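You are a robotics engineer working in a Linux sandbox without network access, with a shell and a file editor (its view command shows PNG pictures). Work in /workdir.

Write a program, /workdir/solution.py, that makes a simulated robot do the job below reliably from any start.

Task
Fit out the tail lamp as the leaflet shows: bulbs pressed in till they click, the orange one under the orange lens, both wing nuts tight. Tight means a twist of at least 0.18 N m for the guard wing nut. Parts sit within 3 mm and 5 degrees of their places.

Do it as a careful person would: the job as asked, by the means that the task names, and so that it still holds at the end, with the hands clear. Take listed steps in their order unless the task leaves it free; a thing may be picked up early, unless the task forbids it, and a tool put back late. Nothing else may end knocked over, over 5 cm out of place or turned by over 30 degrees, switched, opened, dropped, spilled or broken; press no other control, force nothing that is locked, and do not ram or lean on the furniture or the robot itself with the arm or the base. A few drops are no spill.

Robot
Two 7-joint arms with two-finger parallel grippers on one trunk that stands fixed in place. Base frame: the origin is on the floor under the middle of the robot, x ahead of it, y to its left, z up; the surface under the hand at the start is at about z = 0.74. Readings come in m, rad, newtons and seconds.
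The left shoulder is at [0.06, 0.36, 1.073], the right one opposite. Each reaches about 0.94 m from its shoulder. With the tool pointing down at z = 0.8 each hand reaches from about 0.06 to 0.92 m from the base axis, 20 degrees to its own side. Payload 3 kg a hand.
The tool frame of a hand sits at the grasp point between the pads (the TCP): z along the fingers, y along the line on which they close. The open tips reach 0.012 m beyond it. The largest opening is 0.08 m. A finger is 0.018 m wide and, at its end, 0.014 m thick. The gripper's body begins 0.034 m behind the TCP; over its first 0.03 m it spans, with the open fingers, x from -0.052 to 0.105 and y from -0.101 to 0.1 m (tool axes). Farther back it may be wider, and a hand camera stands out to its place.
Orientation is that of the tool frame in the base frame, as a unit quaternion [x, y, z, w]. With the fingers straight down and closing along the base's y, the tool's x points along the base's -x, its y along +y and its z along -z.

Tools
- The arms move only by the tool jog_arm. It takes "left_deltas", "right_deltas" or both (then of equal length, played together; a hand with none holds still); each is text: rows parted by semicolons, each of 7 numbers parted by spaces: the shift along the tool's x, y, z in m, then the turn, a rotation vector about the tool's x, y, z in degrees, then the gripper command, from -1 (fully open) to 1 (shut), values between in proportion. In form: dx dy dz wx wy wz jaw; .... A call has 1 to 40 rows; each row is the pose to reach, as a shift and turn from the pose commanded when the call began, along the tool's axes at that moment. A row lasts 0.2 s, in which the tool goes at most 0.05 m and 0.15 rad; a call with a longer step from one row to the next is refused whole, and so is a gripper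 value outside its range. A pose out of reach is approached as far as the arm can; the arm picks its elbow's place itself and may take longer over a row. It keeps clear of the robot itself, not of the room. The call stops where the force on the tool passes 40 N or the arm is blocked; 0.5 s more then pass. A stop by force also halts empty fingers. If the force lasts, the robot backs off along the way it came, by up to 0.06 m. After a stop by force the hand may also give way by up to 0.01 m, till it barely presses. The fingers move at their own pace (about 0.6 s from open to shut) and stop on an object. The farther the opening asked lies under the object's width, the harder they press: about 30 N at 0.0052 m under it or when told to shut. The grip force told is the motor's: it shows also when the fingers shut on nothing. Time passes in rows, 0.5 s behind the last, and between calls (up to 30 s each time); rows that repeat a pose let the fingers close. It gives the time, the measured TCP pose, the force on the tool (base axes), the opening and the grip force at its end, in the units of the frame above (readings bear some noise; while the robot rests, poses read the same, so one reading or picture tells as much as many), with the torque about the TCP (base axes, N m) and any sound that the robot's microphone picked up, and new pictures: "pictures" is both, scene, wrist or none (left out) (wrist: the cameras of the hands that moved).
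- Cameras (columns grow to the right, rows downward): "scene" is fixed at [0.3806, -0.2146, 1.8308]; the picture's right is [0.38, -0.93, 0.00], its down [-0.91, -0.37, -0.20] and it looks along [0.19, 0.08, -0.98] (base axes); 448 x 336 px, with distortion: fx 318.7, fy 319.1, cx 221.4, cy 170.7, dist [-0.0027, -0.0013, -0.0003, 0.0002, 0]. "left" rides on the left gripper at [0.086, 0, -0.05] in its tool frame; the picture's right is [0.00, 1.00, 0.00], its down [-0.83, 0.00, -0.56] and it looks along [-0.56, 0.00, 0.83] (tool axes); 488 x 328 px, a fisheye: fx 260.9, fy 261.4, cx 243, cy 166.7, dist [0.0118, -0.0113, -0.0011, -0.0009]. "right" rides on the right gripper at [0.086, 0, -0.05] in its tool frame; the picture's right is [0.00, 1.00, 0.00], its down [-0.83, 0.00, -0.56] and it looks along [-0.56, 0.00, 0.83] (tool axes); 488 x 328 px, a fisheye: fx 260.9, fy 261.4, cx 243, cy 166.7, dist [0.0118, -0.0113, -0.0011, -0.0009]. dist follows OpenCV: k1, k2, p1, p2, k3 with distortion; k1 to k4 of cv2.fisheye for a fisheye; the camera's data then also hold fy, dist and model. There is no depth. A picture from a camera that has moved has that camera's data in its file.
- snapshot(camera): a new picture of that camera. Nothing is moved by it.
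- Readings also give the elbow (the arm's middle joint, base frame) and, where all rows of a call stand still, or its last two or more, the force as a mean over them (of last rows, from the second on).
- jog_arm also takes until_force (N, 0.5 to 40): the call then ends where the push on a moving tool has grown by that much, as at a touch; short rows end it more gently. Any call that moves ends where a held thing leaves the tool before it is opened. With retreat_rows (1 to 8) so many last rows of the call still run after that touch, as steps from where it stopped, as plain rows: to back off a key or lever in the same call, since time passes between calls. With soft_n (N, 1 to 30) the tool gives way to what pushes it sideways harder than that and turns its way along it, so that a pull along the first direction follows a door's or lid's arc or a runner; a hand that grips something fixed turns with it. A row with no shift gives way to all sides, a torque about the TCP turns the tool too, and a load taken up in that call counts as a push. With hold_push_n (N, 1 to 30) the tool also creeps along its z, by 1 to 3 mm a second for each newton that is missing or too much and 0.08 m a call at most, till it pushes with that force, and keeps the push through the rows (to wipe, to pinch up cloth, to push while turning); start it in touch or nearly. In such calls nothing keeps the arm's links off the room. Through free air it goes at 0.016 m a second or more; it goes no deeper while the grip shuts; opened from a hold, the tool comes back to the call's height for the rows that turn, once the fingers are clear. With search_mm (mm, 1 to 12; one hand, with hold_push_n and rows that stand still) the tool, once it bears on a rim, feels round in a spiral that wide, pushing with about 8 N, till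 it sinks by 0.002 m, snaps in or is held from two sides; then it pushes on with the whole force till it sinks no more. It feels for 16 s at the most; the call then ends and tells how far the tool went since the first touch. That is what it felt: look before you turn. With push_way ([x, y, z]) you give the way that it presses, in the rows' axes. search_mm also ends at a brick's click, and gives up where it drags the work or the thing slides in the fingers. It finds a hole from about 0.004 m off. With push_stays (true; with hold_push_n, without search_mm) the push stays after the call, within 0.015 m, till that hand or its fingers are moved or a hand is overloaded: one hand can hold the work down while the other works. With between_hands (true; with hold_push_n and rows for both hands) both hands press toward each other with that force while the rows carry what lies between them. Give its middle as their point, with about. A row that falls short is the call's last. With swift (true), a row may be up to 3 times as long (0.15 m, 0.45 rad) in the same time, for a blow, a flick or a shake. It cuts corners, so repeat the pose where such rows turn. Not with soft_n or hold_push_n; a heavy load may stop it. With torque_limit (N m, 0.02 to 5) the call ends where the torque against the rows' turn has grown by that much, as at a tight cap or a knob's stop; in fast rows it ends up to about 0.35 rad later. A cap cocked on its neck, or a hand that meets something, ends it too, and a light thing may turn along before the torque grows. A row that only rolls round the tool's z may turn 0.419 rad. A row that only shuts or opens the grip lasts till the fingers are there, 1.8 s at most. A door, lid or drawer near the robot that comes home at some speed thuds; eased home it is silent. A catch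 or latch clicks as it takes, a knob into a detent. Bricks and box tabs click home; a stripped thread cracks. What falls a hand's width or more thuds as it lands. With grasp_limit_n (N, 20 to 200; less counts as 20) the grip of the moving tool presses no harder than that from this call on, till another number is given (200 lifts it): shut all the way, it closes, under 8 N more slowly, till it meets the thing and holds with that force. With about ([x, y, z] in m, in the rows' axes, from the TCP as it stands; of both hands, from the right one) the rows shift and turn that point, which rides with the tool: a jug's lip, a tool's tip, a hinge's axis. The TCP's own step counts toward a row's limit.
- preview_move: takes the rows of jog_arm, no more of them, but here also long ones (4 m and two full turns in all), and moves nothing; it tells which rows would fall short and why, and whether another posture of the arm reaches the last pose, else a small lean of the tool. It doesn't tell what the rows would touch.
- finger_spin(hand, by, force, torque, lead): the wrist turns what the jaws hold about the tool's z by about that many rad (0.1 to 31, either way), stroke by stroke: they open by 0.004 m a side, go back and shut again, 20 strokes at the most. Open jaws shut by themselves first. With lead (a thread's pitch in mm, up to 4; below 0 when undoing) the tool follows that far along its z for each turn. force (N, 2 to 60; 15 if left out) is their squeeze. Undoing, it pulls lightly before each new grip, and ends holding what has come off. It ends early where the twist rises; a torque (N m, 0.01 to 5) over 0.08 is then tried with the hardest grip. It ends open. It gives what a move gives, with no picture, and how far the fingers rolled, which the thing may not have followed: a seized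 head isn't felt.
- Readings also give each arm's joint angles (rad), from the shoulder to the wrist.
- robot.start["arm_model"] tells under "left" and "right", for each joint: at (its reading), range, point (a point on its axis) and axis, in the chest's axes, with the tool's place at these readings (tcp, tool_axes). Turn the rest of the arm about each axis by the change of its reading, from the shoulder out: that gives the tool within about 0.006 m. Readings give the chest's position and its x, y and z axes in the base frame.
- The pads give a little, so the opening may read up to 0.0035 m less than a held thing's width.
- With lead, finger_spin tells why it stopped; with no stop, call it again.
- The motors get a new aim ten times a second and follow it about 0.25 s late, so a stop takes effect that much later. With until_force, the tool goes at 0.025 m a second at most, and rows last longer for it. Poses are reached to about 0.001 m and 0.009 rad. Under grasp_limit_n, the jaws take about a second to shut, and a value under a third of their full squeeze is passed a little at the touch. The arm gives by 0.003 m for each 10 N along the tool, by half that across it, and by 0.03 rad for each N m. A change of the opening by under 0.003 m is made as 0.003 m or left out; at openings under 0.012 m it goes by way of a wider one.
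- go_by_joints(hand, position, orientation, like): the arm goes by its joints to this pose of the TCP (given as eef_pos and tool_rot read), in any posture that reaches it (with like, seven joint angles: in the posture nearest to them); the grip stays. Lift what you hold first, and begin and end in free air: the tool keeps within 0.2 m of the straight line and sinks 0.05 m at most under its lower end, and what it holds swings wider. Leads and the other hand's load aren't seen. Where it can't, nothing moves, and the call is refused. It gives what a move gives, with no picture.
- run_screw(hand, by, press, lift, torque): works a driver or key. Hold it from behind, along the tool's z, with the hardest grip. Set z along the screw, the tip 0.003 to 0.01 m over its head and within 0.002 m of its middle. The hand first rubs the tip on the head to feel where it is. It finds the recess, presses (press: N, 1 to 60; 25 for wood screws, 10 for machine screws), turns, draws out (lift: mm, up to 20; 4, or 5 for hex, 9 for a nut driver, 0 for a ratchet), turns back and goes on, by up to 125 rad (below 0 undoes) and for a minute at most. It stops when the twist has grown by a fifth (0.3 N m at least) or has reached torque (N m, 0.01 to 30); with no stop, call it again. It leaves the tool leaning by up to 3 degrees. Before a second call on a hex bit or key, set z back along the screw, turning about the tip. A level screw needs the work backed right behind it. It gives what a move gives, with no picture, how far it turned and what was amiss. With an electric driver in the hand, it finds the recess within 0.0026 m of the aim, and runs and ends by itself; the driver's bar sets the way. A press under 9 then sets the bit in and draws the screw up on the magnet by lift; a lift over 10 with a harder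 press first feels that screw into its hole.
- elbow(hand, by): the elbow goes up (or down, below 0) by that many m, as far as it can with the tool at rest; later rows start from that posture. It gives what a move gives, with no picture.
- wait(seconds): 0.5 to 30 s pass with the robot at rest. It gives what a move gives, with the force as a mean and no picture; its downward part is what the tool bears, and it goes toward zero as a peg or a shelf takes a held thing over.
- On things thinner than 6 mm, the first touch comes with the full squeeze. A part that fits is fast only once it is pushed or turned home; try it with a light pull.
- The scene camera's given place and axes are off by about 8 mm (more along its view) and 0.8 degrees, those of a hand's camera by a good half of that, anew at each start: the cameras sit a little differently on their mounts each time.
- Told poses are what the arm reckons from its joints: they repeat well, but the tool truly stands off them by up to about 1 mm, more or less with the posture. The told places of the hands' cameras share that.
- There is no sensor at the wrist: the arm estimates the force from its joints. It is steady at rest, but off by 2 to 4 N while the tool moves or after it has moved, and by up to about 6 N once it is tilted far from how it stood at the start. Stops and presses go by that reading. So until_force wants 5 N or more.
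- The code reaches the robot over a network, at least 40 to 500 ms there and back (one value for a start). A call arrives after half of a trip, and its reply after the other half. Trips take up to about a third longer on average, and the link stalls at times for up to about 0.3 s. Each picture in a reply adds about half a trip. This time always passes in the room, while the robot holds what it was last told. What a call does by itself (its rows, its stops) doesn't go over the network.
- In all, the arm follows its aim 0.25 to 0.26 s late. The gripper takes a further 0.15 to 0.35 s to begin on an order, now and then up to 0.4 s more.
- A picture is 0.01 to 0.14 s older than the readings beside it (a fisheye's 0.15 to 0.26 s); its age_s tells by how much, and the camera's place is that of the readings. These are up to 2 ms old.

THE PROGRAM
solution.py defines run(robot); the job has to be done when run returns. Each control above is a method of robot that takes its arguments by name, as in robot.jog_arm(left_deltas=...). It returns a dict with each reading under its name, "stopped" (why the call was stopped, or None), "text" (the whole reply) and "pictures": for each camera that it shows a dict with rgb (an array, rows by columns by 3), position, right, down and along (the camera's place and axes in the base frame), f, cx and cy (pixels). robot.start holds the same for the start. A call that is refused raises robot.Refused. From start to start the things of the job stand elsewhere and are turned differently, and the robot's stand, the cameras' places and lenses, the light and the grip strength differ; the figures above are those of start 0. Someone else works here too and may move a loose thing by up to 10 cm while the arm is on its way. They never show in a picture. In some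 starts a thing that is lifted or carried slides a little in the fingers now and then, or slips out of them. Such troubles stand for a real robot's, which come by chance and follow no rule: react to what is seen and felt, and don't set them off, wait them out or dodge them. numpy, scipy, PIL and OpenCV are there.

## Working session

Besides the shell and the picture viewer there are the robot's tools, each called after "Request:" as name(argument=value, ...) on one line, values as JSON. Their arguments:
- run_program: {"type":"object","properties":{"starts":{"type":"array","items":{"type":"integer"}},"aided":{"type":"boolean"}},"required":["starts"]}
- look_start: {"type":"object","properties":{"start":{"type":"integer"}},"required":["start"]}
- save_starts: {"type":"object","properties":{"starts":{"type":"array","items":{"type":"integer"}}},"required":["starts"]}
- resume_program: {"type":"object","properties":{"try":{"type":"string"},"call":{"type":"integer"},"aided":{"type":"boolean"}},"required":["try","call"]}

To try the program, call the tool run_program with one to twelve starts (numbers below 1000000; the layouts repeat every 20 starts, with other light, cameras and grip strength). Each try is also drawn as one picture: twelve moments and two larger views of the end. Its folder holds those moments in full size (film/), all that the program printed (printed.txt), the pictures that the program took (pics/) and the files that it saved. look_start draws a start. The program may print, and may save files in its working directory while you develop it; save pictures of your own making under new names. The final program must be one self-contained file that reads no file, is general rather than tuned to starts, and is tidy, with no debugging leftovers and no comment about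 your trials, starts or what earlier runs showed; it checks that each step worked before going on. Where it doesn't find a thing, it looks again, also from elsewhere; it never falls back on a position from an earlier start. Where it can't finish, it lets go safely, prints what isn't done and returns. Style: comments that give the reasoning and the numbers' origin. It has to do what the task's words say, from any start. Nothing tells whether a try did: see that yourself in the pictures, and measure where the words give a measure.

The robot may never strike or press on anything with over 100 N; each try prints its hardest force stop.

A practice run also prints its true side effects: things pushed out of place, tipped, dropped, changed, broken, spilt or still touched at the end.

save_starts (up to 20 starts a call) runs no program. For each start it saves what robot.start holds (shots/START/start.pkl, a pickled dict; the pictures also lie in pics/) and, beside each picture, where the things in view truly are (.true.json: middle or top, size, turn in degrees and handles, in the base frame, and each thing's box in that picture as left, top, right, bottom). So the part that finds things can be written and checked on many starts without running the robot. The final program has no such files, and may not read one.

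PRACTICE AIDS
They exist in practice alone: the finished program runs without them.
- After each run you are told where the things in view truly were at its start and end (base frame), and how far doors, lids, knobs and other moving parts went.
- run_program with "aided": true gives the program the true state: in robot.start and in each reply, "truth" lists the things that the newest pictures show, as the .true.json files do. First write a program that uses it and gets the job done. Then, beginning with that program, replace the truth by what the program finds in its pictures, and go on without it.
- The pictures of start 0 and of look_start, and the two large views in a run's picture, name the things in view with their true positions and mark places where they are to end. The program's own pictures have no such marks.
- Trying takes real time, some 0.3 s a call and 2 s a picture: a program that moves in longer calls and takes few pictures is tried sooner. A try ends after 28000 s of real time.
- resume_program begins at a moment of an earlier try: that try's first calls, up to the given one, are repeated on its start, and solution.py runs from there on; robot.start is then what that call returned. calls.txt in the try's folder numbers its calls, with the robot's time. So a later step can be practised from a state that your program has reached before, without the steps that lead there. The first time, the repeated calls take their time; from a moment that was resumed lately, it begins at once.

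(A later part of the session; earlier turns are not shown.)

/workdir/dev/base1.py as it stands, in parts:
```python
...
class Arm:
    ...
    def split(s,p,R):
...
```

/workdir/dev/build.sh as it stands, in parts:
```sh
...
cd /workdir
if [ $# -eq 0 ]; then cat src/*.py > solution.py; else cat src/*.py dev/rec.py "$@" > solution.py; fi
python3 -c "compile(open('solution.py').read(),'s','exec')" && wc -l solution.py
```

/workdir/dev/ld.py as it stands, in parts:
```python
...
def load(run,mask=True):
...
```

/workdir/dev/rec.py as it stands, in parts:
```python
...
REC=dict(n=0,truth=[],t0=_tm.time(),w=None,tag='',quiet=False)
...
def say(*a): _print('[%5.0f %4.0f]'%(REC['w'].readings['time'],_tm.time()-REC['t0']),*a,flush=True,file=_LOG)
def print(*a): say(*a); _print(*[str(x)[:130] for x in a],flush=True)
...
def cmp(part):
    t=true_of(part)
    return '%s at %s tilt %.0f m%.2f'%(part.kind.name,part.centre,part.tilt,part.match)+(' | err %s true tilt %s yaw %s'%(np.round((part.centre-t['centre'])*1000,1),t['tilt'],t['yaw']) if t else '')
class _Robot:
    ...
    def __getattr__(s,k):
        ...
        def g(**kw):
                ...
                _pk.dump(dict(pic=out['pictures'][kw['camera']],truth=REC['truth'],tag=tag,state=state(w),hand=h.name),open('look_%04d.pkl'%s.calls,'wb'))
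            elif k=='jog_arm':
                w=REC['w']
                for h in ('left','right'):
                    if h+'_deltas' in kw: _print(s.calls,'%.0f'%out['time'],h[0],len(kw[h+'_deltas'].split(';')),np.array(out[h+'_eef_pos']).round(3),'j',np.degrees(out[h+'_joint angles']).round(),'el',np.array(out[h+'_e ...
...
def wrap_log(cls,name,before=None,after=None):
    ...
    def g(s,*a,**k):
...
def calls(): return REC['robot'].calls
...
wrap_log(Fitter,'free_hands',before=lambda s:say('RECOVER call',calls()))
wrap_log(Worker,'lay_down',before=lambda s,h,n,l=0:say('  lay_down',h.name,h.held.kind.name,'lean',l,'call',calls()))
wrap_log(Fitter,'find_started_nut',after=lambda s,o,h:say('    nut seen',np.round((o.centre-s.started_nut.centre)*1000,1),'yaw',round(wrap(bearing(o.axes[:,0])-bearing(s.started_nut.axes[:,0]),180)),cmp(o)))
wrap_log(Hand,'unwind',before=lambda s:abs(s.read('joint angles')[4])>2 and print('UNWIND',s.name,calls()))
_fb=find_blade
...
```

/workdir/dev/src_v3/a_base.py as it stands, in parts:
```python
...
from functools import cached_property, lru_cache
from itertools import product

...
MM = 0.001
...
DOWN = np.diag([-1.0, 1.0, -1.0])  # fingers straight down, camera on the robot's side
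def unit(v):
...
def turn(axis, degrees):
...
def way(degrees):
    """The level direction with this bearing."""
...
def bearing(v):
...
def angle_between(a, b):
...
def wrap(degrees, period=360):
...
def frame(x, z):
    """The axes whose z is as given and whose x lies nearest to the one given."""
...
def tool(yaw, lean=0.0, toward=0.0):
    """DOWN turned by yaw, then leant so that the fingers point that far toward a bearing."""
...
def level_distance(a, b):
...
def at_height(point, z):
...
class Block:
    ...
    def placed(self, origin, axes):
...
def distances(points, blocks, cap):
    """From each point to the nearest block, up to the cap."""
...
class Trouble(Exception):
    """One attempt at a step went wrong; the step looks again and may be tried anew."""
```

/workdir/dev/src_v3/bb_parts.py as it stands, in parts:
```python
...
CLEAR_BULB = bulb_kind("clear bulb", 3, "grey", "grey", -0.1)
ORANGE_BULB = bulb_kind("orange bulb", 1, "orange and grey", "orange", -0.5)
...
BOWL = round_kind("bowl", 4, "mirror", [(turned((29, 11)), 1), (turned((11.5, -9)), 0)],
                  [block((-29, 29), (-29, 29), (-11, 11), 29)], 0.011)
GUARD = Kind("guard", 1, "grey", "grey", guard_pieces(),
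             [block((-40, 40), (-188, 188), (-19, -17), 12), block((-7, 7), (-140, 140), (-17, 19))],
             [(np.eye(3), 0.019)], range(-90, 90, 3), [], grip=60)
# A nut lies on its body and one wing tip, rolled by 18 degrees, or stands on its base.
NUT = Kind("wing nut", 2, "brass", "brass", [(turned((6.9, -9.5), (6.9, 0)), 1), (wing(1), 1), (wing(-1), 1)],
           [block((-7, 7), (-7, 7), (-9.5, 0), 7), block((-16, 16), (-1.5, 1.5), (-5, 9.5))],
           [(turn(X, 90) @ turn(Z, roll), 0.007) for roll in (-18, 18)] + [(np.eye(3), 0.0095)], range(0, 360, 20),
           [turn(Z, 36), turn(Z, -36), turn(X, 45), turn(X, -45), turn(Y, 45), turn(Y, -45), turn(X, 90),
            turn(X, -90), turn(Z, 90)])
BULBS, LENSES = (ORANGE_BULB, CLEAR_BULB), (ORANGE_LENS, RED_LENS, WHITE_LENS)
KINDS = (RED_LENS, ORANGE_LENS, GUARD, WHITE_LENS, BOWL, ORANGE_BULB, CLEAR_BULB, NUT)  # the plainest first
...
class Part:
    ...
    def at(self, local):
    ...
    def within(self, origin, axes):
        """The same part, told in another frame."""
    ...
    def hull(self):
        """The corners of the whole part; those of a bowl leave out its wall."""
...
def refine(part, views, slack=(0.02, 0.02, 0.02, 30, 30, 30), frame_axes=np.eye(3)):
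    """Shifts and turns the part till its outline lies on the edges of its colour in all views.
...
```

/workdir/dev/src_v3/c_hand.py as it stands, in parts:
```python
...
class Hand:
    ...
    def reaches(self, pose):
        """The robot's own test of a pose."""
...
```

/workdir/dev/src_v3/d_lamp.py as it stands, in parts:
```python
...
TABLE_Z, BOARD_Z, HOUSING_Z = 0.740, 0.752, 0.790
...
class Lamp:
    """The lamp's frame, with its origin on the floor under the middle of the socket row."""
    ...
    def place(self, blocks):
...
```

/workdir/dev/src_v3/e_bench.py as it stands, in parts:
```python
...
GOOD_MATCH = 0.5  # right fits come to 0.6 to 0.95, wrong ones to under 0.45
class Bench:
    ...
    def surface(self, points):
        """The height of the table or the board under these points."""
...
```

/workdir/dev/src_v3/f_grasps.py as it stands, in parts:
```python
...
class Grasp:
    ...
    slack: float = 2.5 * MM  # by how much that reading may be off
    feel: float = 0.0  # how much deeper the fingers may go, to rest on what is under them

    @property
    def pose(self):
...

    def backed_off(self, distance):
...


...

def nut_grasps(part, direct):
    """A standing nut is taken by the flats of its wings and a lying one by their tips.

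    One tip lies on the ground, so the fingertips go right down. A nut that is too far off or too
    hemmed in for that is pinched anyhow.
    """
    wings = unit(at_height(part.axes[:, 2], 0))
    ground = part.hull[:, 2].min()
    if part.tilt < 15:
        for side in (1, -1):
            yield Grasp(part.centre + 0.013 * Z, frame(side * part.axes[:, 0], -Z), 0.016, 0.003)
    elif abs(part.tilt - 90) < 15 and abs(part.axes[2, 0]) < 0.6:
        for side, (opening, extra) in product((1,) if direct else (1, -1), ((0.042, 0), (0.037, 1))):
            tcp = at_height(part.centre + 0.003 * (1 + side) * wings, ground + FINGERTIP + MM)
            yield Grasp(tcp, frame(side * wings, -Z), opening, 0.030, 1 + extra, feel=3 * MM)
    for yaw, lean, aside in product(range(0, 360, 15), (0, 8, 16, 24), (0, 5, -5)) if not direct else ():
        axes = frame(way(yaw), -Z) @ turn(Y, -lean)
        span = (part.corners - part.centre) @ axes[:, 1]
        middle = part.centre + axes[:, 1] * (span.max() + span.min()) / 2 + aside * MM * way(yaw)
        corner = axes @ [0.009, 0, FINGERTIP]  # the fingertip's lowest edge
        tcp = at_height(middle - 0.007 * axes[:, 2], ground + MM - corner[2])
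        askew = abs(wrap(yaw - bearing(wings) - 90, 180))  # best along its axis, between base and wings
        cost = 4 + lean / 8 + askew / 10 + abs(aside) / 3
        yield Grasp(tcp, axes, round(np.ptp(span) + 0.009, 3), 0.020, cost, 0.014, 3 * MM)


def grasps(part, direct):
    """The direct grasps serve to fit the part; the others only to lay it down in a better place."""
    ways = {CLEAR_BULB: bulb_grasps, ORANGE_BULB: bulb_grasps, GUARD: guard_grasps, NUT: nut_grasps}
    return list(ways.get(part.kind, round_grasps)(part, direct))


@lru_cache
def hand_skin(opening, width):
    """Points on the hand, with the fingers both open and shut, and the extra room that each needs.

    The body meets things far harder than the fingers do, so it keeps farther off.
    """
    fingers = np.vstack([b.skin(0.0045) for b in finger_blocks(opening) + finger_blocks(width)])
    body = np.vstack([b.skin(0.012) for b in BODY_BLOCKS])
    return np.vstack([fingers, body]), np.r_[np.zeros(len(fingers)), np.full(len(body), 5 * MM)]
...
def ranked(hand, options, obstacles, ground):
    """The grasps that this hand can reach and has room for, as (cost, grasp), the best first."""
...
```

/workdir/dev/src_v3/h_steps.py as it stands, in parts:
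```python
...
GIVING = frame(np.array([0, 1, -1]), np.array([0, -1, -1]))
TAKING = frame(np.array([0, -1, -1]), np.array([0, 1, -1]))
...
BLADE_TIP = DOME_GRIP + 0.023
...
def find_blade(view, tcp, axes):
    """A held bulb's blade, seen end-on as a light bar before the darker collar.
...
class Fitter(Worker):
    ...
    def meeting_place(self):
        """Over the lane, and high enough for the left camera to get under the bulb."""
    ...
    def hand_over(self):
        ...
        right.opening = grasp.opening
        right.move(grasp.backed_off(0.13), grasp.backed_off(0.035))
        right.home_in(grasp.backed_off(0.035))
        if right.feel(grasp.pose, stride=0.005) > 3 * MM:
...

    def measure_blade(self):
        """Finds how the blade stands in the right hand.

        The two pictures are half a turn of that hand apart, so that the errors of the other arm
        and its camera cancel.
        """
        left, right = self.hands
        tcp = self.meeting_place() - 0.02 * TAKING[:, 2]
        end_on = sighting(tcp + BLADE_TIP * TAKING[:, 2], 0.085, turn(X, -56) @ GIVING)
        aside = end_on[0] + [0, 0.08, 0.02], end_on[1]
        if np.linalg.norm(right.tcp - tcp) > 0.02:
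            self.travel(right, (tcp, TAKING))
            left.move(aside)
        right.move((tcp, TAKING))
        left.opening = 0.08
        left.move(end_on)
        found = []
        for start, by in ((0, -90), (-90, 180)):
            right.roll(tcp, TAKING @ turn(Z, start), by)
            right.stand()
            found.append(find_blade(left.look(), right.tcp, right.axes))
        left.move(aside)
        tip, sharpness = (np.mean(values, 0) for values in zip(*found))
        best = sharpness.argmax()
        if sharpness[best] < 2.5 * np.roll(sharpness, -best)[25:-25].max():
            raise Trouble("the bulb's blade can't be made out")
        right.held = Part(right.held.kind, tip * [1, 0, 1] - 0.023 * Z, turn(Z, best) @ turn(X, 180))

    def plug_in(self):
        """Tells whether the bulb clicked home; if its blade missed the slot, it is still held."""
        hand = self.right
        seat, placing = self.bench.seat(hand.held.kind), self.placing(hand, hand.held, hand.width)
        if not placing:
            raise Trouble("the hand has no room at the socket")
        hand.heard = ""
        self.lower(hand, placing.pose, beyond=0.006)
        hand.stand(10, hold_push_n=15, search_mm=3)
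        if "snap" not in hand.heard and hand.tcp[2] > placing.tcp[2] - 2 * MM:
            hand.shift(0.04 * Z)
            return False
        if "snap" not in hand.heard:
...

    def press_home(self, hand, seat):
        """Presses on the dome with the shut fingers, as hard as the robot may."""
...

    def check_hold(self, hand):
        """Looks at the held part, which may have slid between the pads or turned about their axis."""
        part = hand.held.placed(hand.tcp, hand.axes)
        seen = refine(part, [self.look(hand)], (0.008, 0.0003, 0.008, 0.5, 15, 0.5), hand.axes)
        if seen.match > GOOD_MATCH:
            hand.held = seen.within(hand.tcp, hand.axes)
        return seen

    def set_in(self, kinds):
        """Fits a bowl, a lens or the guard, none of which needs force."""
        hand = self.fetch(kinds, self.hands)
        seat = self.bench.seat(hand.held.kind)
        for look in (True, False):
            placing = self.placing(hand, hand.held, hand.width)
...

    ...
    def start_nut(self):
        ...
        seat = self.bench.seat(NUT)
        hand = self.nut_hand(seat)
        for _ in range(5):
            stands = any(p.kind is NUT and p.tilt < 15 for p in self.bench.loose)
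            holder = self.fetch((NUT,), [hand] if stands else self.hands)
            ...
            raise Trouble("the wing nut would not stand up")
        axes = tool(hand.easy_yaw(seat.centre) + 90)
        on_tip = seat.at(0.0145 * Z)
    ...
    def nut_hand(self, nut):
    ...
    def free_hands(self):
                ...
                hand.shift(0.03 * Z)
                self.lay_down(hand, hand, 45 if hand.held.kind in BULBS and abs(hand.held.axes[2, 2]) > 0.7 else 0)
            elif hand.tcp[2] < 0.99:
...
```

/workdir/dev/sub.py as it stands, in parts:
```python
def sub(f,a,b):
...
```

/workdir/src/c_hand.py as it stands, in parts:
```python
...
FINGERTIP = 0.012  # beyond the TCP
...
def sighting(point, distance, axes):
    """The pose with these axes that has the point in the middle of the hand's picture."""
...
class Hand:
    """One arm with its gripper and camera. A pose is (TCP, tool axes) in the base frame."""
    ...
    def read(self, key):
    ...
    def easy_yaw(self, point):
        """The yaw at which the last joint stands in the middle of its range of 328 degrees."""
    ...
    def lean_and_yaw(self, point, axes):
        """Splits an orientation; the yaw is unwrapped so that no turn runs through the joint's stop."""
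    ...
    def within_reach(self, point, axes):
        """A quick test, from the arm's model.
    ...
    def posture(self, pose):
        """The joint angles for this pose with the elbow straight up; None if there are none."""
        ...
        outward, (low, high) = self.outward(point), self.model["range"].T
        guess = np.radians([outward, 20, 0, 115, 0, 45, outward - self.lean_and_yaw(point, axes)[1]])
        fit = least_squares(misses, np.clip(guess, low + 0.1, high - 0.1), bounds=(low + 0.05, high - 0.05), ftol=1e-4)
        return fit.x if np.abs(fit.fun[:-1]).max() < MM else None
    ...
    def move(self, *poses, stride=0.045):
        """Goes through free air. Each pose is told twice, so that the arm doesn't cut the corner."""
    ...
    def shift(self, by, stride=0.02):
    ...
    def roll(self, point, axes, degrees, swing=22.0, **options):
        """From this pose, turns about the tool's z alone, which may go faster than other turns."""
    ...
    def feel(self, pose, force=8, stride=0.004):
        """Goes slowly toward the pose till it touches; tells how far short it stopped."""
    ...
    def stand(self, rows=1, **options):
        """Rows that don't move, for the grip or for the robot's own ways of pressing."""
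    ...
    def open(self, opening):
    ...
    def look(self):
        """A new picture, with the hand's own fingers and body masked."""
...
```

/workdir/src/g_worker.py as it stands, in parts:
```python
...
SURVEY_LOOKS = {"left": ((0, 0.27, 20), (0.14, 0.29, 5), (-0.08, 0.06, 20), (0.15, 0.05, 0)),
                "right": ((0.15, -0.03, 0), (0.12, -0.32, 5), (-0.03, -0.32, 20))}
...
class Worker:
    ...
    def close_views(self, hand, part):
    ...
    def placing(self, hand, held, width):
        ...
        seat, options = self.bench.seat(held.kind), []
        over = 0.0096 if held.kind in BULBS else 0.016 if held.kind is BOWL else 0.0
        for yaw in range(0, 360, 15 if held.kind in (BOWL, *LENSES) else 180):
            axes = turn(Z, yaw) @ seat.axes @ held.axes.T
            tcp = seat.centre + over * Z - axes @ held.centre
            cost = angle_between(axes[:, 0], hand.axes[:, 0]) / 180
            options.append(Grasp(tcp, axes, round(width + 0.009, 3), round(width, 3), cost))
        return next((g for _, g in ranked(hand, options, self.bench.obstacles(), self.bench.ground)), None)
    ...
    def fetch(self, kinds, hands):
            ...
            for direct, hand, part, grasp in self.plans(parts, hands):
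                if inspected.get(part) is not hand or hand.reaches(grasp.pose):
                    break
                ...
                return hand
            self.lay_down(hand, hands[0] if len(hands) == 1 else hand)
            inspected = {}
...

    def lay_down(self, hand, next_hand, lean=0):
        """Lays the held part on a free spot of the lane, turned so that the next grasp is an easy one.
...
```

```bash
cd /workdir && python3 - <<'E'
exec(open('dev/sub.py').read())
sub('c_hand.py','''        guess = np.radians([outward, 20, 0, 115, 0, 45, outward - self.lean_and_yaw(point, axes)[1]])
''','''        yaw = self.lean_and_yaw(point, axes)[1]
        guess = np.radians([-self.side * outward, 20, 0, 115, 0, 45, self.side * (yaw - outward)])
''')
# grasps
sub('f_grasps.py','''    feel: float = 0.0  # how much deeper the fingers may go, to rest on what is under them
''','''    feel: float = 0.0  # how much deeper the fingers may go, to rest on what is under them
    attitude: np.ndarray = None  # how the hand is to lean when it lays the part down, if not as it took it
''')
s=open('src/f_grasps.py').read()
a=s.index('def nut_grasps'); b=s.index('@lru_cache')
s=s[:a]+'''def nut_grasps(part, direct):
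    """Only a standing nut can be taken to its stud, by the flats of its wings.

    A nut that lies level is taken by its wing tips and stood up: the hand leans 24 degrees one way
    to take it and 48 the other way to set it down, as far as the table lets it. A nut that lies in
    any other way is first laid level.
    """
    axis, ground = part.axes[:, 2], part.hull[:, 2].min()
    wings, flat = unit(at_height(axis, 0)), part.axes[:, 1] * np.sign(part.axes[2, 1])
    levelling = turn(np.cross(flat, Z), angle_between(flat, Z))
    if part.tilt < 30:
        for side in (1, -1):
            yield Grasp(part.centre + 0.013 * Z, frame(side * part.axes[:, 0], -Z), 0.016, 0.003)
    if part.tilt < 30 or direct:
        return

    def reaching(point, axes):
        """The TCP that has the point in line with the fingers, whose lowest edge is 1 mm over the ground."""
        height = ground + MM + 0.009 * abs(axes[2, 0]) - FINGERTIP * axes[2, 2]
        return point + axes[:, 2] * (height - point[2]) / axes[2, 2]

    if abs(part.axes[2, 0]) < 0.17:  # else one wing tip is too near the ground for the pads
        tips, level = part.at(0.0023 * Z), abs(part.tilt - 90) < 12
        for (opening, extra), side, lean in product(((0.042, 0), (0.037, 1)), (1, -1), (24, 16, 0)):
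            axes = frame(side * wings, -Z) @ turn(Y, -lean)
            stands = level and side == 1 and lean > 0
            if stands or lean == 0:
                attitude = axes @ turn(Y, lean + 48) if stands else levelling @ axes
                cost = extra + (3 - lean / 12 if stands else 4)
                yield Grasp(reaching(tips - lean / 6 * MM * axes[:, 0], axes), axes, opening, 0.031, cost, 3 * MM, 2 * MM, attitude)
    for yaw, lean, aside in product(bearing(wings) + np.arange(0, 360, 15), (0, 8, 16, 24), (0, 5, -5)):
        axes = frame(way(yaw), -Z) @ turn(Y, -lean)
        span = (part.corners - part.centre) @ axes[:, 1]
        middle = part.centre + axes[:, 1] * (span.max() + span.min()) / 2 + aside * MM * way(yaw)
        askew = abs(wrap(yaw - bearing(wings) - 90, 180))  # best along its axis, between base and wings
        attitude = levelling @ axes if askew < 20 and abs(part.tilt - 90) < 12 else None
        cost = 5 + lean / 8 + askew / 10 + abs(aside) / 3 + 4 * (attitude is None)
        yield Grasp(reaching(middle, axes), axes, round(np.ptp(span) + 0.009, 3), 0.020, cost, 0.014, 3 * MM, attitude)


def grasps(part, direct):
    """The direct grasps serve to fit the part; the others only to lay it down in a better place."""
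    ways = {CLEAR_BULB: bulb_grasps, ORANGE_BULB: bulb_grasps, GUARD: guard_grasps, NUT: nut_grasps}
    return ways.get(part.kind, round_grasps)(part, direct)


'''+s[b:]
open('src/f_grasps.py','w').write(s)
sub('a_base.py','from itertools import product','from itertools import chain, islice, product')
sub('bb_parts.py','''# A nut lies on its body and one wing tip, rolled by 18 degrees, or stands on its base.''','''# A nut lies on its body and one wing tip, rolled by 18 degrees, or on both tips, or stands on its base.''')
sub('bb_parts.py','''for roll in (-18, 18)] + [(np.eye(3), 0.0095)], range(0, 360, 20),''','''for roll in (-18, 18)]
           + [(turn(X, 120), 0.006), (np.eye(3), 0.0095)], range(0, 360, 20),''')

s=open('src/g_worker.py').read()
a=s.index('    def lay_down(self')
s=s[:a]+'''    def lay_down(self, hand, next_hand, attitude=None):
        """Lays the held part on a free spot of the lane, turned so that the next grasp is an easy one.

        The guard may also go on the board, right behind the lamp.
        """
        held, width, obstacles, options = hand.held, round(hand.width, 3), self.bench.obstacles(), []
        attitude = hand.axes if attitude is None else attitude
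        opening = round(width + 0.01, 3)
        points, extra = hand_skin(opening, width)
        xs, yaws = (LANE_X, LANE_X - 0.05, LANE_X - 0.1), range(0, 360, 20)
        if held.kind is GUARD:
            xs, yaws = (LANE_X, 0.107), np.array([90, -90]) - bearing(attitude @ held.axes[:, 1])
        for axes in (turn(Z, yaw) @ attitude for yaw in yaws):
            hanging = held.placed(np.zeros(3), axes)
            lowest, skin = min(hanging.hull[:, 2].min(), (points @ axes[2] - extra).min()), hanging.skin[::5]
            for x, y in product(xs, np.arange(-0.24, 0.33, 0.04)):
                tcp = self.bench.lamp.at(x, y, BOARD_Z if x > 0 else TABLE_Z) - at_height(hanging.centre, lowest)
                if not hand.within_reach(tcp, axes) or min(level_distance(tcp, h.shoulder) for h in self.hands) < 0.38:
                    continue
                gap, part = distances(skin + tcp, obstacles, 0.06).min(), held.placed(tcp, axes)
                wring = min([next_hand.wring(*g.pose) for g in islice(chain(grasps(part, True), grasps(part, False)), 2)
                             if next_hand.within_reach(*g.pose)], default=270)
                if gap > 0.015:
                    cost = (0.06 - gap) * 200 + level_distance(tcp, hand.tcp) * 5 + (wring / 90) ** 2
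                    options.append(Grasp(tcp, axes, opening, width, cost))
        for _, placing in ranked(hand, options, obstacles, []):
            if hand.posture(placing.pose) is not None:
                self.lower(hand, placing.pose, beyond=0.0)
                self.bench.loose.append(held.placed(hand.tcp, hand.axes))
                return self.let_go(hand, 0.01)
        raise Trouble(f"there is no free spot for the {held.kind.name}")


'''
open('src/g_worker.py','w').write(s)
sub('g_worker.py','if inspected.get(part) is not hand or hand.reaches(grasp.pose):','if hand.posture(grasp.pose) is not None:')
sub('g_worker.py','self.lay_down(hand, hands[0] if len(hands) == 1 else hand)','self.lay_down(hand, hands[0] if len(hands) == 1 else hand, grasp.attitude)')
sub('g_worker.py','''        over = 0.0096 if held.kind in BULBS else 0.016 if held.kind is BOWL else 0.0
        for yaw in range(0, 360, 15 if held.kind in (BOWL, *LENSES) else 180):
            axes = turn(Z, yaw) @ seat.axes @ held.axes.T
            tcp = seat.centre + over * Z - axes @ held.centre
            cost = angle_between(axes[:, 0], hand.axes[:, 0]) / 180
''','''        overs = (9.6,) if held.kind in BULBS else (16, 18, 20, 23) if held.kind is BOWL else (0,)
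        for over, yaw in product(overs, range(0, 360, 15 if held.kind in (BOWL, *LENSES) else 180)):
            axes = turn(Z, yaw) @ seat.axes @ held.axes.T
            tcp = seat.centre + over * MM * Z - axes @ held.centre
            cost = angle_between(axes[:, 0], hand.axes[:, 0]) / 180 + 2 * over
''')

s=open('src/h_steps.py').read()
a=s.index('    def measure_blade'); b=s.index('    def press_home')
s=s[:a]+'''    def measure_blade(self):
        """Finds how the blade stands in the right hand.

        The two pictures are half a turn of that hand apart, so that the errors of the other arm
        and its camera cancel.
        """
        left, right = self.hands
        tcp = self.meeting_place() - 0.02 * TAKING[:, 2]
        end_on = sighting(tcp + BLADE_TIP * TAKING[:, 2], 0.085, turn(X, -56) @ GIVING)
        aside = end_on[0] + [0, 0.08, 0.02], end_on[1]
        left.opening = 0.08
        if np.linalg.norm(right.tcp - tcp) > 0.03:
            self.travel(right, (tcp, TAKING))
            self.travel(left, aside, alone=False)
        right.move((tcp, TAKING))
        left.move(end_on)
        found = [find_blade(left.look(), right.tcp, right.axes)]
        for start, by in ((0, 180), (180, -180), (0, 180)):
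            right.roll(tcp, TAKING @ turn(Z, start), by)
            right.stand()
            found = [found[-1], find_blade(left.look(), right.tcp, right.axes)]
            turns = [sharpness.argmax() for _, sharpness in found]
            if abs(wrap(turns[0] - turns[1], 180)) < 4:
                break
        else:
            turns = None
        left.move(aside)
        if not turns:
            raise Trouble("the bulb's blade can't be made out")
        tip = (found[0][0] + found[1][0]) / 2 * [1, 0, 1]  # the pads centre it along y
        right.held = Part(right.held.kind, tip - 0.023 * Z, turn(Z, turns[1]) @ turn(X, 180))

    def plug_in(self):
        """Tells whether the bulb is in; if its blade missed the slot, it is still held.

        The blade slides 6 mm into the slot, and needs up to 30 N for the last 3 mm.
        """
        hand = self.right
        seat, placing = self.bench.seat(hand.held.kind), self.placing(hand, hand.held, hand.width)
        if not placing:
            raise Trouble("the hand has no room at the socket")
        hand.heard = ""
        if self.lower(hand, placing.pose, beyond=0.008) > -3 * MM:
            hand.stand(10, hold_push_n=10, search_mm=3)
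        if hand.tcp[2] > placing.tcp[2] - 3 * MM:
            hand.shift(0.04 * Z)
            return False
        if "snap" not in hand.heard:
            hand.feel((hand.tcp - 0.02 * Z, hand.axes), force=33, stride=0.001)
        self.bench.fitted.append(seat)
        self.let_go(hand, 0.007)
        if "snap" not in hand.heard:
            self.press_home(hand, seat)
        return True

'''+s[b:]
a=s.index('    def check_hold'); b=s.index('    def set_in')
s=s[:a]+'''    def check_hold(self, hand):
        """Looks at the held part, which may have slid between the pads or turned about their axis.

        One picture tells that to about 2 mm and 4 degrees, so less than that is taken for no change.
        """
        part = hand.held.placed(hand.tcp, hand.axes)
        seen = refine(part, [self.look(hand)], (0.008, 0.0003, 0.008, 0.5, 15, 0.5), hand.axes)
        slid = np.linalg.norm(seen.centre - part.centre) > 2.5 * MM or angle_between(seen.axes[:, 2], part.axes[:, 2]) > 5
        if slid and seen.match > GOOD_MATCH:
            hand.held = seen.within(hand.tcp, hand.axes)
        return seen

'''+s[b:]
a=s.index('        for _ in range(5):\n            stands'); b=s.index('        axes = tool(hand.easy_yaw(seat.centre) + 90)')
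s=s[:a]+s[b:]
s=s.replace("        hand = self.nut_hand(seat)\n","        hand = self.fetch((NUT,), [self.nut_hand(seat)])\n")
open('src/h_steps.py','w').write(s)
sub('h_steps.py','''                self.lay_down(hand, hand, 45 if hand.held.kind in BULBS and abs(hand.held.axes[2, 2]) > 0.7 else 0)''','''                by_dome = hand.held.kind in BULBS and abs(hand.held.axes[2, 2]) > 0.7
                self.lay_down(hand, hand, tool(180, 45) if by_dome else DOWN if hand.held.kind in BULBS else None)''')
sub('h_steps.py','''        right.move(grasp.backed_off(0.13), grasp.backed_off(0.035))
''','''        self.travel(right, grasp.backed_off(0.13), alone=False)
        right.move(grasp.backed_off(0.035))
''')
sub('dev/rec.py',"before=lambda s,h,n,l=0:say('  lay_down',h.name,h.held.kind.name,'lean',l,'call',calls())","before=lambda s,h,n,l=None:say('  lay_down',h.name,h.held.kind.name,'lean',l is not None and round(angle_between(l[:,2],-Z)),'call',calls())")
sub('dev/rec.py',"""wrap_log(Hand,'unwind',before=lambda s:abs(s.read('joint angles')[4])>2 and print('UNWIND',s.name,calls()))""","""wrap_log(Hand,'feel',after=lambda s,o,p,force=8,**k:force>20 and say('    pressed',s.tcp,'F',s.read('contact_force')))""")
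sub('dev/rec.py',"""            elif k=='jog_arm':
                w=REC['w']
""","""            elif k in ('jog_arm','go_by_joints'):
                w=REC['w']
                if k=='go_by_joints': kw[kw['hand']+'_deltas']=';'*98
""")
sub('dev/rec.py',"""'%s at %s tilt %.0f m%.2f'%(part.kind.name,part.centre,part.tilt,part.match)""","""'%s at %s tilt %.0f m%.2f'%(part.kind.name,part.centre,part.tilt,part.match)+(' roll %.0f'%np.degrees(np.arcsin(part.axes[2,0])) if part.kind is NUT else '')""")
E
cat t3.py | head -40; grep -n "^def run" -B3 src/z_run.py | head
```

```text
exec(open('dev/ld.py').read())
class FH(Hand):
    def __init__(s,name): s.name=name; s.side=1 if name=='left' else -1; s.shoulder=np.array([0.06,0.36*s.side,1.073])
L,R=FH('left'),FH('right')
for f in sorted(glob.glob('v/state_*.pkl')):
    H,yaw,ps=pickle.load(open(f,'rb'))
    b=Bench(Lamp(H,yaw)); b.loose=[Part(KINDS[k],c,a) for k,c,a in ps]
    out=''; t0=time.time()
    for kinds in ((CLEAR_BULB,ORANGE_BULB),(BOWL,),(ORANGE_LENS,RED_LENS,WHITE_LENS),(GUARD,),(NUT,)):
        while True:
            ps=[p for p in b.loose if p.kind in kinds]
            if not ps: break
            best=None
            for direct in (True,False):
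                opts=[(c,hd,p,g) for p in ps for hd in ((L,) if direct and kinds[0] in (CLEAR_BULB,NUT) else (L,R)) for c,g in ranked(hd,grasps(p,direct),b.obstacles([p]),b.ground)[:1]]
                if opts: best=min(opts,key=lambda o:o[0]); break
            if not best: out+=' NONE:%s%s'%(ps[0].kind.name,ps[0].centre); b.loose.remove(ps[0]); continue
            c,hd,p,g=best; b.loose.remove(p)
            if not direct or c>3: out+=' [%s %s c%.1f lean%.0f w%.0f %s]'%(p.kind.name,'direct' if direct else 'RELOC',c,angle_between(g.axes[:,2],-Z),g.width*1000,hd.name[0])
    print(f[8:-4],'%.1fs'%(time.time()-t0),out)
1:def run(robot):
```

```bash
cd /workdir && cat > t12.py <<'E'
exec(open('dev/ld.py').read())
START=pickle.load(open(sorted(glob.glob('shots/*/start.pkl'))[0],'rb'))
class Mock:
    Refused=KeyError
    def __init__(s): s.start=START; s.r=dict(START); s.n=0; s.grip=0.02
    def setpose(s,n,p,R,j=None):
        h=getattr(s.w,n); s.r[n+'_eef_pos']=list(p); s.r[n+'_tool_rot']=Rotation.from_matrix(R).as_quat()
        if j is None:
            j=h.posture((np.array(p),R))
            if j is None: print('   !! unreachable',n,p,angle_between(R[:,2],-Z)); j=s.r[n+'_joint angles']
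        s.r[n+'_joint angles']=j
        if abs(j[4])>1.9 or j[5]<-0.1 or abs(j[2])>0.1: print('   ! posture',n,np.degrees(j).round(),np.array(p))
    def jog_arm(s,**k):
        s.n+=1
        for n in ('left','right'):
            if n+'_deltas' in k:
                h=getattr(s.w,n); row=np.array(k[n+'_deltas'].split(';')[-1].split(),float)
                s.setpose(n,h.tcp+h.axes@row[:3],h.axes@Rotation.from_rotvec(row[3:6],degrees=True).as_matrix())
                s.r[n+'_gripper_width']=(1-row[6])*0.04 if row[6]<0.999 else (s.grip if h.width>s.grip+0.001 and not h.held else h.width)
        return dict(s.r)
    def go_by_joints(s,hand,position,orientation,like):
        s.n+=1; s.setpose(hand,position,Rotation.from_quat(orientation).as_matrix(),np.array(like)); return dict(s.r)
class F(Fitter):
    def look(s,h): return None
    def survey(s):
        for hand in s.hands:
            for x,y,pitch in SURVEY_LOOKS[hand.name]: s.look_at(hand,s.bench.lamp.at(x,y,BOARD_Z),0.28,0,pitch)
    def inspect(s,hand,part):
        s.close_views(hand,part)
        if part.kind is NUT and 3<part.tilt<30:
            part.axes=frame(part.axes[:,0],Z); part.centre[2]=s.bench.surface(part.centre)+0.0095
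        elif part.kind is NUT and part.tilt>30 and part.hull[:,2].min()-s.bench.surface(part.centre)>0.0005: part.centre[2]-=part.hull[:,2].min()-s.bench.surface(part.centre)
        return [p for p in s.bench.loose if level_distance(p.centre,part.centre)<0.06]
    def pick(s,hand,part,g):
        hand.robot.grip=g.width; s.log+=' '+part.kind.name[:5]+'/'+hand.name[0]+'%.0f,%.0f'%(g.width*1000,angle_between(g.axes[:,2],-Z))
        super().pick(hand,part,g)
    def lay_down(s,h,n,a=None):
        t=time.time(); super().lay_down(h,n,a); p=s.bench.loose[-1]; s.log+='>(%.2f,%.2f t%.0f %.1fs)'%(*(p.centre-s.bench.lamp.middle)[:2],p.tilt,time.time()-t)
    def plug_in(s):
        h=s.right; seat,pl=s.bench.seat(h.held.kind),s.placing(h,h.held,h.width); s.lower(h,pl.pose,0.008); s.bench.fitted.append(seat); s.let_go(h,0.007); return True
    def fit_nut(s):
        seat=s.bench.seat(NUT); h=s.fetch((NUT,),[s.nut_hand(seat)]); s.lower(h,(seat.at(0.02*Z),tool(h.easy_yaw(seat.centre)+90))); s.let_go(h); s.close_views(h,seat); s.bench.fitted.append(seat)
def refine(p,*a): return Part(p.kind,p.centre,p.axes,1.0)
Hand.look=lambda s:None
def find_blade(*a): return BLADE_TIP*Z,np.eye(180)[40]
for f in sorted(glob.glob('v/state_*.pkl')):
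    if len(sys.argv)>1 and f[8:-4] not in sys.argv[1:]: continue
    H,yaw,ps=pickle.load(open(f,'rb')); m=Mock(); w=m.w=F(m); w.log=''; t0=time.time()
    w.bench=Bench(Lamp(H,yaw)); w.bench.loose=[Part(KINDS[k],c,a) for k,c,a in ps]; w.survey()
    for kinds,step in {BULBS:w.fit_bulb,(BOWL,):lambda:w.set_in((BOWL,)),LENSES:lambda:w.set_in(LENSES),(GUARD,):lambda:w.set_in((GUARD,)),(NUT,):w.fit_nut}.items():
        try:
            while any(map(w.unfitted,kinds)): step()
        except Trouble as e: w.log+=' TROUBLE %s'%e; w.left.held=w.right.held=None
        w.log+=' |'
    print(f[8:-4],'%.0fs %d calls'%(time.time()-t0,m.n),w.log,flush=True)
E
(python3 t12.py 1 10 11 12 15 16 17 18 > v/a.txt 2>&1 &  python3 t12.py 19 2 3 4 5 6 7 9 > v/b.txt 2>&1; wait); cat v/a.txt v/b.txt | cut -c1-520
```

```text
1 44s 460 calls  clear/l19,0 clear/l19,0 clear/l19,0 orang/l19,0 | bowl/r57,0 bowl/r57,25 bowl/r57,0 bowl/r57,14 | red l/l56,0 red l/r56,0 white/l56,0 orang/r56,19 | guard/r16,10>(-0.13,0.16 t0 0.4s) guard/l16,10>(-0.13,0.16 t0 0.2s) guard/l16,10>(-0.13,0.16 t0 0.2s) guard/l16,10>(-0.13,0.16 t0 0.2s) guard/l16,10>(-0.13,0.16 t0 0.2s) guard/l16,10>(-0.13,0.16 t0 0.2s) guard/l16,10>(-0.13,0.16 t0 0.2s) guard/l16,10>(-0.13,0.16 t0 0.2s) TROUBLE the guard could not be brought to lie well | wing /l31,16>(-0.13,-0.12 t26
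10 56s 452 calls  clear/l19,0 clear/l19,0>(-0.18,0.28 t124 2.0s) clear/l19,34 clear/l18,12>(-0.13,0.24 t90 1.7s) clear/l19,0 orang/l45,0>(-0.13,0.28 t90 1.9s) orang/l19,0 | bowl/r57,0 bowl/r57,0 bowl/r57,0 bowl/r57,0 | red l/r56,0 red l/l56,0 white/l56,0 orang/r56,16 | guard/r16,13>(-0.13,0.00 t0 0.4s) guard/l14,0 | wing /l20,0>(-0.13,0.04 t90 1.9s) wing /l20,0>(-0.13,0.32 t90 1.4s) wing /l31,0>(-0.13,0.32 t90 1.8s) wing /l31,24>(-0.13,0.32 t18 1.2s) wing /l3,0 wing /r20,0>(-0.18,0.08 t90 1.7s) wing /r31,16>(-0.18,
11 36s 397 calls  orang/l19,0 clear/l19,0 clear/l19,0 clear/l19,0 | bowl/r57,0 bowl/r57,0 bowl/r57,0 bowl/r57,0 | red l/l56,0 red l/r56,0 orang/r56,19 white/l56,17 | guard/r16,13>(-0.13,0.00 t0 0.3s) guard/l14,0 | wing /l20,0>(-0.13,0.12 t90 1.7s) wing /l20,0>(-0.13,0.32 t90 1.8s) wing /l31,24>(-0.13,0.32 t18 1.3s) wing /l3,0 wing /l20,0>(-0.18,0.12 t90 2.0s) wing /r31,24>(-0.18,0.12 t18 1.3s) wing /r3,0 |
12 52s 485 calls  clear/l19,0 clear/l19,12 orang/l19,0>(-0.18,0.32 t68 2.0s) orang/l19,22 clear/l19,0>(-0.13,0.28 t122 2.0s) clear/l19,32 | bowl/r57,15 bowl/r57,0 bowl/r57,0 bowl/r57,26 | red l/r56,0 red l/l56,0 orang/r56,12 white/r56,0 | guard/r16,25>(-0.13,0.08 t0 0.3s) guard/l16,10>(-0.13,0.08 t0 0.1s) guard/l16,10>(-0.13,0.08 t0 0.2s) guard/l16,10>(-0.13,0.08 t0 0.1s) guard/l16,10>(-0.13,0.08 t0 0.1s) guard/l16,10>(-0.13,0.08 t0 0.2s) guard/l16,10>(-0.13,0.08 t0 0.1s) guard/l16,10>(-0.13,0.08 t0 0.1s) TROUBLE t
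15 47s 433 calls  clear/l19,12>(-0.18,0.16 t124 1.2s) clear/l19,34 orang/r19,12>(-0.13,0.28 t90 1.2s) orang/l19,0 clear/l18,12>(-0.13,0.24 t90 1.3s) clear/l19,0 clear/l18,0>(-0.13,0.24 t90 1.4s) clear/l19,0 | bowl/r57,0 bowl/r57,0 bowl/r57,0 bowl/r57,0 | red l/l56,0 red l/r56,0 white/l56,0 orang/r56,16 | guard/r14,0 | wing /l20,0>(-0.13,0.28 t90 1.1s) wing /l31,24>(-0.13,0.28 t18 0.9s) wing /l3,0 wing /l20,0>(-0.13,0.28 t90 1.0s) wing /l31,0>(-0.13,0.28 t90 1.3s) wing /r31,24>(-0.13,0.24 t18 1.1s) wing /r3,0 |
16 55s 427 calls  clear/l19,0 orang/r19,12>(-0.18,0.16 t90 1.2s) orang/l19,0 clear/l18,12>(-0.13,0.24 t90 1.2s) clear/l19,0 clear/l18,12>(-0.13,0.28 t90 1.3s) clear/l19,0 | bowl/r57,0 bowl/r57,0 bowl/r57,0 bowl/r57,9 | red l/r56,0 red l/l56,0 orang/r56,18 white/l56,17 | guard/r14,0 | wing /l20,8>(-0.13,-0.00 t90 1.4s) wing /r20,0>(-0.13,-0.00 t90 1.4s) wing /r20,0>(-0.13,-0.00 t90 1.5s) wing /r20,0>(-0.13,-0.00 t90 1.4s) wing /r20,0>(-0.13,-0.00 t90 1.4s) wing /r20,0>(-0.13,-0.00 t90 1.3s) wing /r20,0>(-0.13,-0.00 
17 59s 493 calls  clear/l19,0 clear/l19,0>(-0.13,0.32 t90 2.1s) clear/l19,0 orang/l19,0>(-0.13,0.32 t90 2.1s) orang/l19,0 clear/l18,12>(-0.13,0.28 t90 2.0s) clear/l19,0 | bowl/r57,0 bowl/r57,0 bowl/r57,26 bowl/r57,0 | red l/r56,0 red l/l56,0 orang/r56,19 white/l56,15 | guard/r16,34>(-0.13,0.12 t0 0.3s) guard/l16,10>(-0.13,0.12 t0 0.2s) guard/l16,10>(-0.13,0.12 t0 0.2s) guard/l16,10>(-0.13,0.12 t0 0.2s) guard/l16,10>(-0.13,0.12 t0 0.2s) guard/l16,10>(-0.13,0.12 t0 0.2s) guard/l16,10>(-0.13,0.12 t0 0.2s) guard/l16,10
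18 56s 389 calls  orang/l19,0 clear/l19,0 clear/l19,0 clear/l18,12>(-0.13,0.24 t90 1.3s) clear/l19,0 | bowl/r57,0 bowl/r57,0 bowl/r57,0 bowl/r57,0 | red l/r56,0 red l/l56,0 orang/r56,19 white/l56,17 | guard/r14,0 | wing /l20,0>(-0.13,0.00 t90 1.4s) wing /r20,0>(-0.13,0.00 t90 1.3s) wing /r20,0>(-0.13,0.00 t90 1.3s) wing /r20,0>(-0.13,0.00 t90 1.3s) wing /r20,0>(-0.13,0.00 t90 1.4s) wing /r20,0>(-0.13,0.00 t90 1.4s) wing /r20,0>(-0.13,0.00 t90 1.4s) wing /r20,0>(-0.13,0.00 t90 1.3s) TROUBLE the wing nut could not be
19 41s 399 calls  clear/l19,0 clear/l19,0 clear/l19,0 orang/l18,0>(-0.13,0.24 t90 1.3s) orang/l19,0 | bowl/r57,0 bowl/r57,0 bowl/r57,0 bowl/r57,0 | red l/l56,0 red l/r56,0 white/l56,0 orang/r56,17 | guard/r14,0 | wing /l20,0>(-0.13,0.08 t90 1.2s) wing /l20,0>(-0.18,-0.00 t90 1.1s) wing /l31,16>(-0.18,-0.00 t26 1.0s) wing /l3,0 wing /r20,8>(-0.18,0.16 t90 1.4s) wing /r31,16>(-0.18,0.16 t26 1.1s) wing /r3,0 |
2 28s 337 calls  clear/l19,0 clear/l19,0 orang/l19,0 clear/l19,0>(-0.18,0.12 t90 1.4s) clear/l19,0 | bowl/r57,0 bowl/r57,22 bowl/r57,0 bowl/r57,9 | red l/l56,0 red l/r56,0 orang/r56,18 white/l56,17 | guard/l14,0 | wing /l31,24>(-0.13,0.12 t18 1.1s) wing /l31,16>(-0.18,0.04 t26 1.2s) wing /l3,0 TROUBLE there is no room to take the wing nut |
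3 43s 403 calls  clear/l19,0 clear/l19,0 clear/l19,12 orang/l19,12 | bowl/r57,0 bowl/r57,0 bowl/r57,0 bowl/r57,0 | white/l56,0 red l/r56,0 red l/l56,0 orang/r56,10 | guard/r14,0 | wing /l31,24>(-0.13,0.28 t18 1.0s) wing /l3,0 wing /l31,0>(-0.13,0.28 t90 1.3s) wing /l31,0>(-0.13,0.28 t90 1.2s) wing /l31,0>(-0.13,0.28 t90 1.2s) wing /l31,0>(-0.13,0.28 t90 1.2s) wing /l31,0>(-0.13,0.28 t90 1.2s) wing /l31,0>(-0.13,0.28 t90 1.2s) wing /l31,0>(-0.13,0.28 t90 1.2s) wing /l31,0>(-0.13,0.28 t90 1.1s) TROUBLE the wing nut c
4 23s 342 calls  orang/l19,0 clear/l19,12 clear/l19,12 clear/l19,12 | bowl/r57,0 bowl/r57,0 bowl/r57,0 bowl/r57,0 | red l/r56,0 red l/l56,0 white/l56,0 orang/r56,11 | guard/r14,0 | wing /l31,24>(-0.13,0.32 t18 1.1s) wing /l3,0 wing /l31,24>(-0.13,0.32 t18 1.0s) wing /r3,0 |
5 30s 446 calls  clear/l19,0 clear/l19,0>(-0.18,0.32 t90 2.1s) clear/l19,0 clear/l19,0>(-0.18,0.28 t90 2.1s) clear/l19,0 orang/l18,12>(-0.13,0.24 t90 2.0s) orang/l19,0 | bowl/r57,0 bowl/r57,0 bowl/r57,0 bowl/r57,0 | white/l56,0 red l/r56,0 red l/l56,14 orang/r56,16 | guard/r16,34>(-0.13,0.16 t0 0.3s) guard/l16,10>(-0.13,0.16 t0 0.2s) guard/l16,10>(-0.13,0.16 t0 0.2s) guard/l16,10>(-0.13,0.16 t0 0.2s) guard/l16,10>(-0.13,0.16 t0 0.2s) guard/l16,10>(-0.13,0.16 t0 0.2s) guard/l16,10>(-0.13,0.16 t0 0.2s) guard/l16,10>(
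6 39s 405 calls  clear/l19,0 clear/l19,0 clear/l19,0 orang/l19,0>(-0.13,0.32 t90 1.9s) orang/l19,0 | bowl/r57,0 bowl/r57,0 bowl/r57,0 bowl/r57,0 | white/l56,0 red l/l56,0 red l/r56,0 orang/r56,15 | guard/l16,13>(-0.13,0.00 t0 0.4s) guard/r14,0 | wing /l20,0>(-0.13,0.28 t90 1.5s) wing /l31,0>(-0.13,0.28 t90 1.9s) wing /l31,16>(-0.13,0.28 t26 1.4s) wing /l3,0 wing /l20,0>(-0.13,0.28 t90 1.7s) wing /r31,24>(-0.13,0.28 t18 1.4s) wing /r3,0 |
7 49s 502 calls  clear/l19,0 clear/l19,0 clear/l19,0 orang/l19,0 | bowl/r57,0 bowl/r57,0 bowl/r57,0 bowl/r57,0 | white/l56,0 red l/l56,0 red l/r56,0 orang/r56,22 | guard/l16,16>(-0.13,-0.04 t0 0.3s) guard/r16,10>(-0.13,-0.04 t0 0.1s) guard/r16,10>(-0.13,-0.04 t0 0.1s) guard/r16,10>(-0.13,-0.04 t0 0.1s) guard/r16,10>(-0.13,-0.04 t0 0.1s) guard/r16,10>(-0.13,-0.04 t0 0.1s) guard/r16,10>(-0.13,-0.04 t0 0.1s) guard/r16,10>(-0.13,-0.04 t0 0.1s) TROUBLE the guard could not be brought to lie well | wing /l20,0>(-0.13,0.28
9 56s 527 calls  orang/l19,0 clear/l19,0 clear/l19,0>(-0.13,0.24 t90 1.7s) clear/l19,0 clear/l45,0>(-0.13,0.28 t90 1.8s) clear/l19,0 | bowl/r57,0 bowl/r57,0 bowl/r57,0 bowl/r57,0 | red l/r56,0 red l/l56,0 white/l56,0 orang/r56,16 | guard/r16,10>(-0.13,0.04 t0 0.4s) guard/l16,10>(-0.13,0.04 t0 0.2s) guard/l16,10>(-0.13,0.04 t0 0.2s) guard/l16,10>(-0.13,0.04 t0 0.2s) guard/l16,10>(-0.13,0.04 t0 0.2s) guard/l16,10>(-0.13,0.04 t0 0.2s) guard/l16,10>(-0.13,0.04 t0 0.2s) guard/l16,10>(-0.13,0.04 t0 0.2s) TROUBLE the guar
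```

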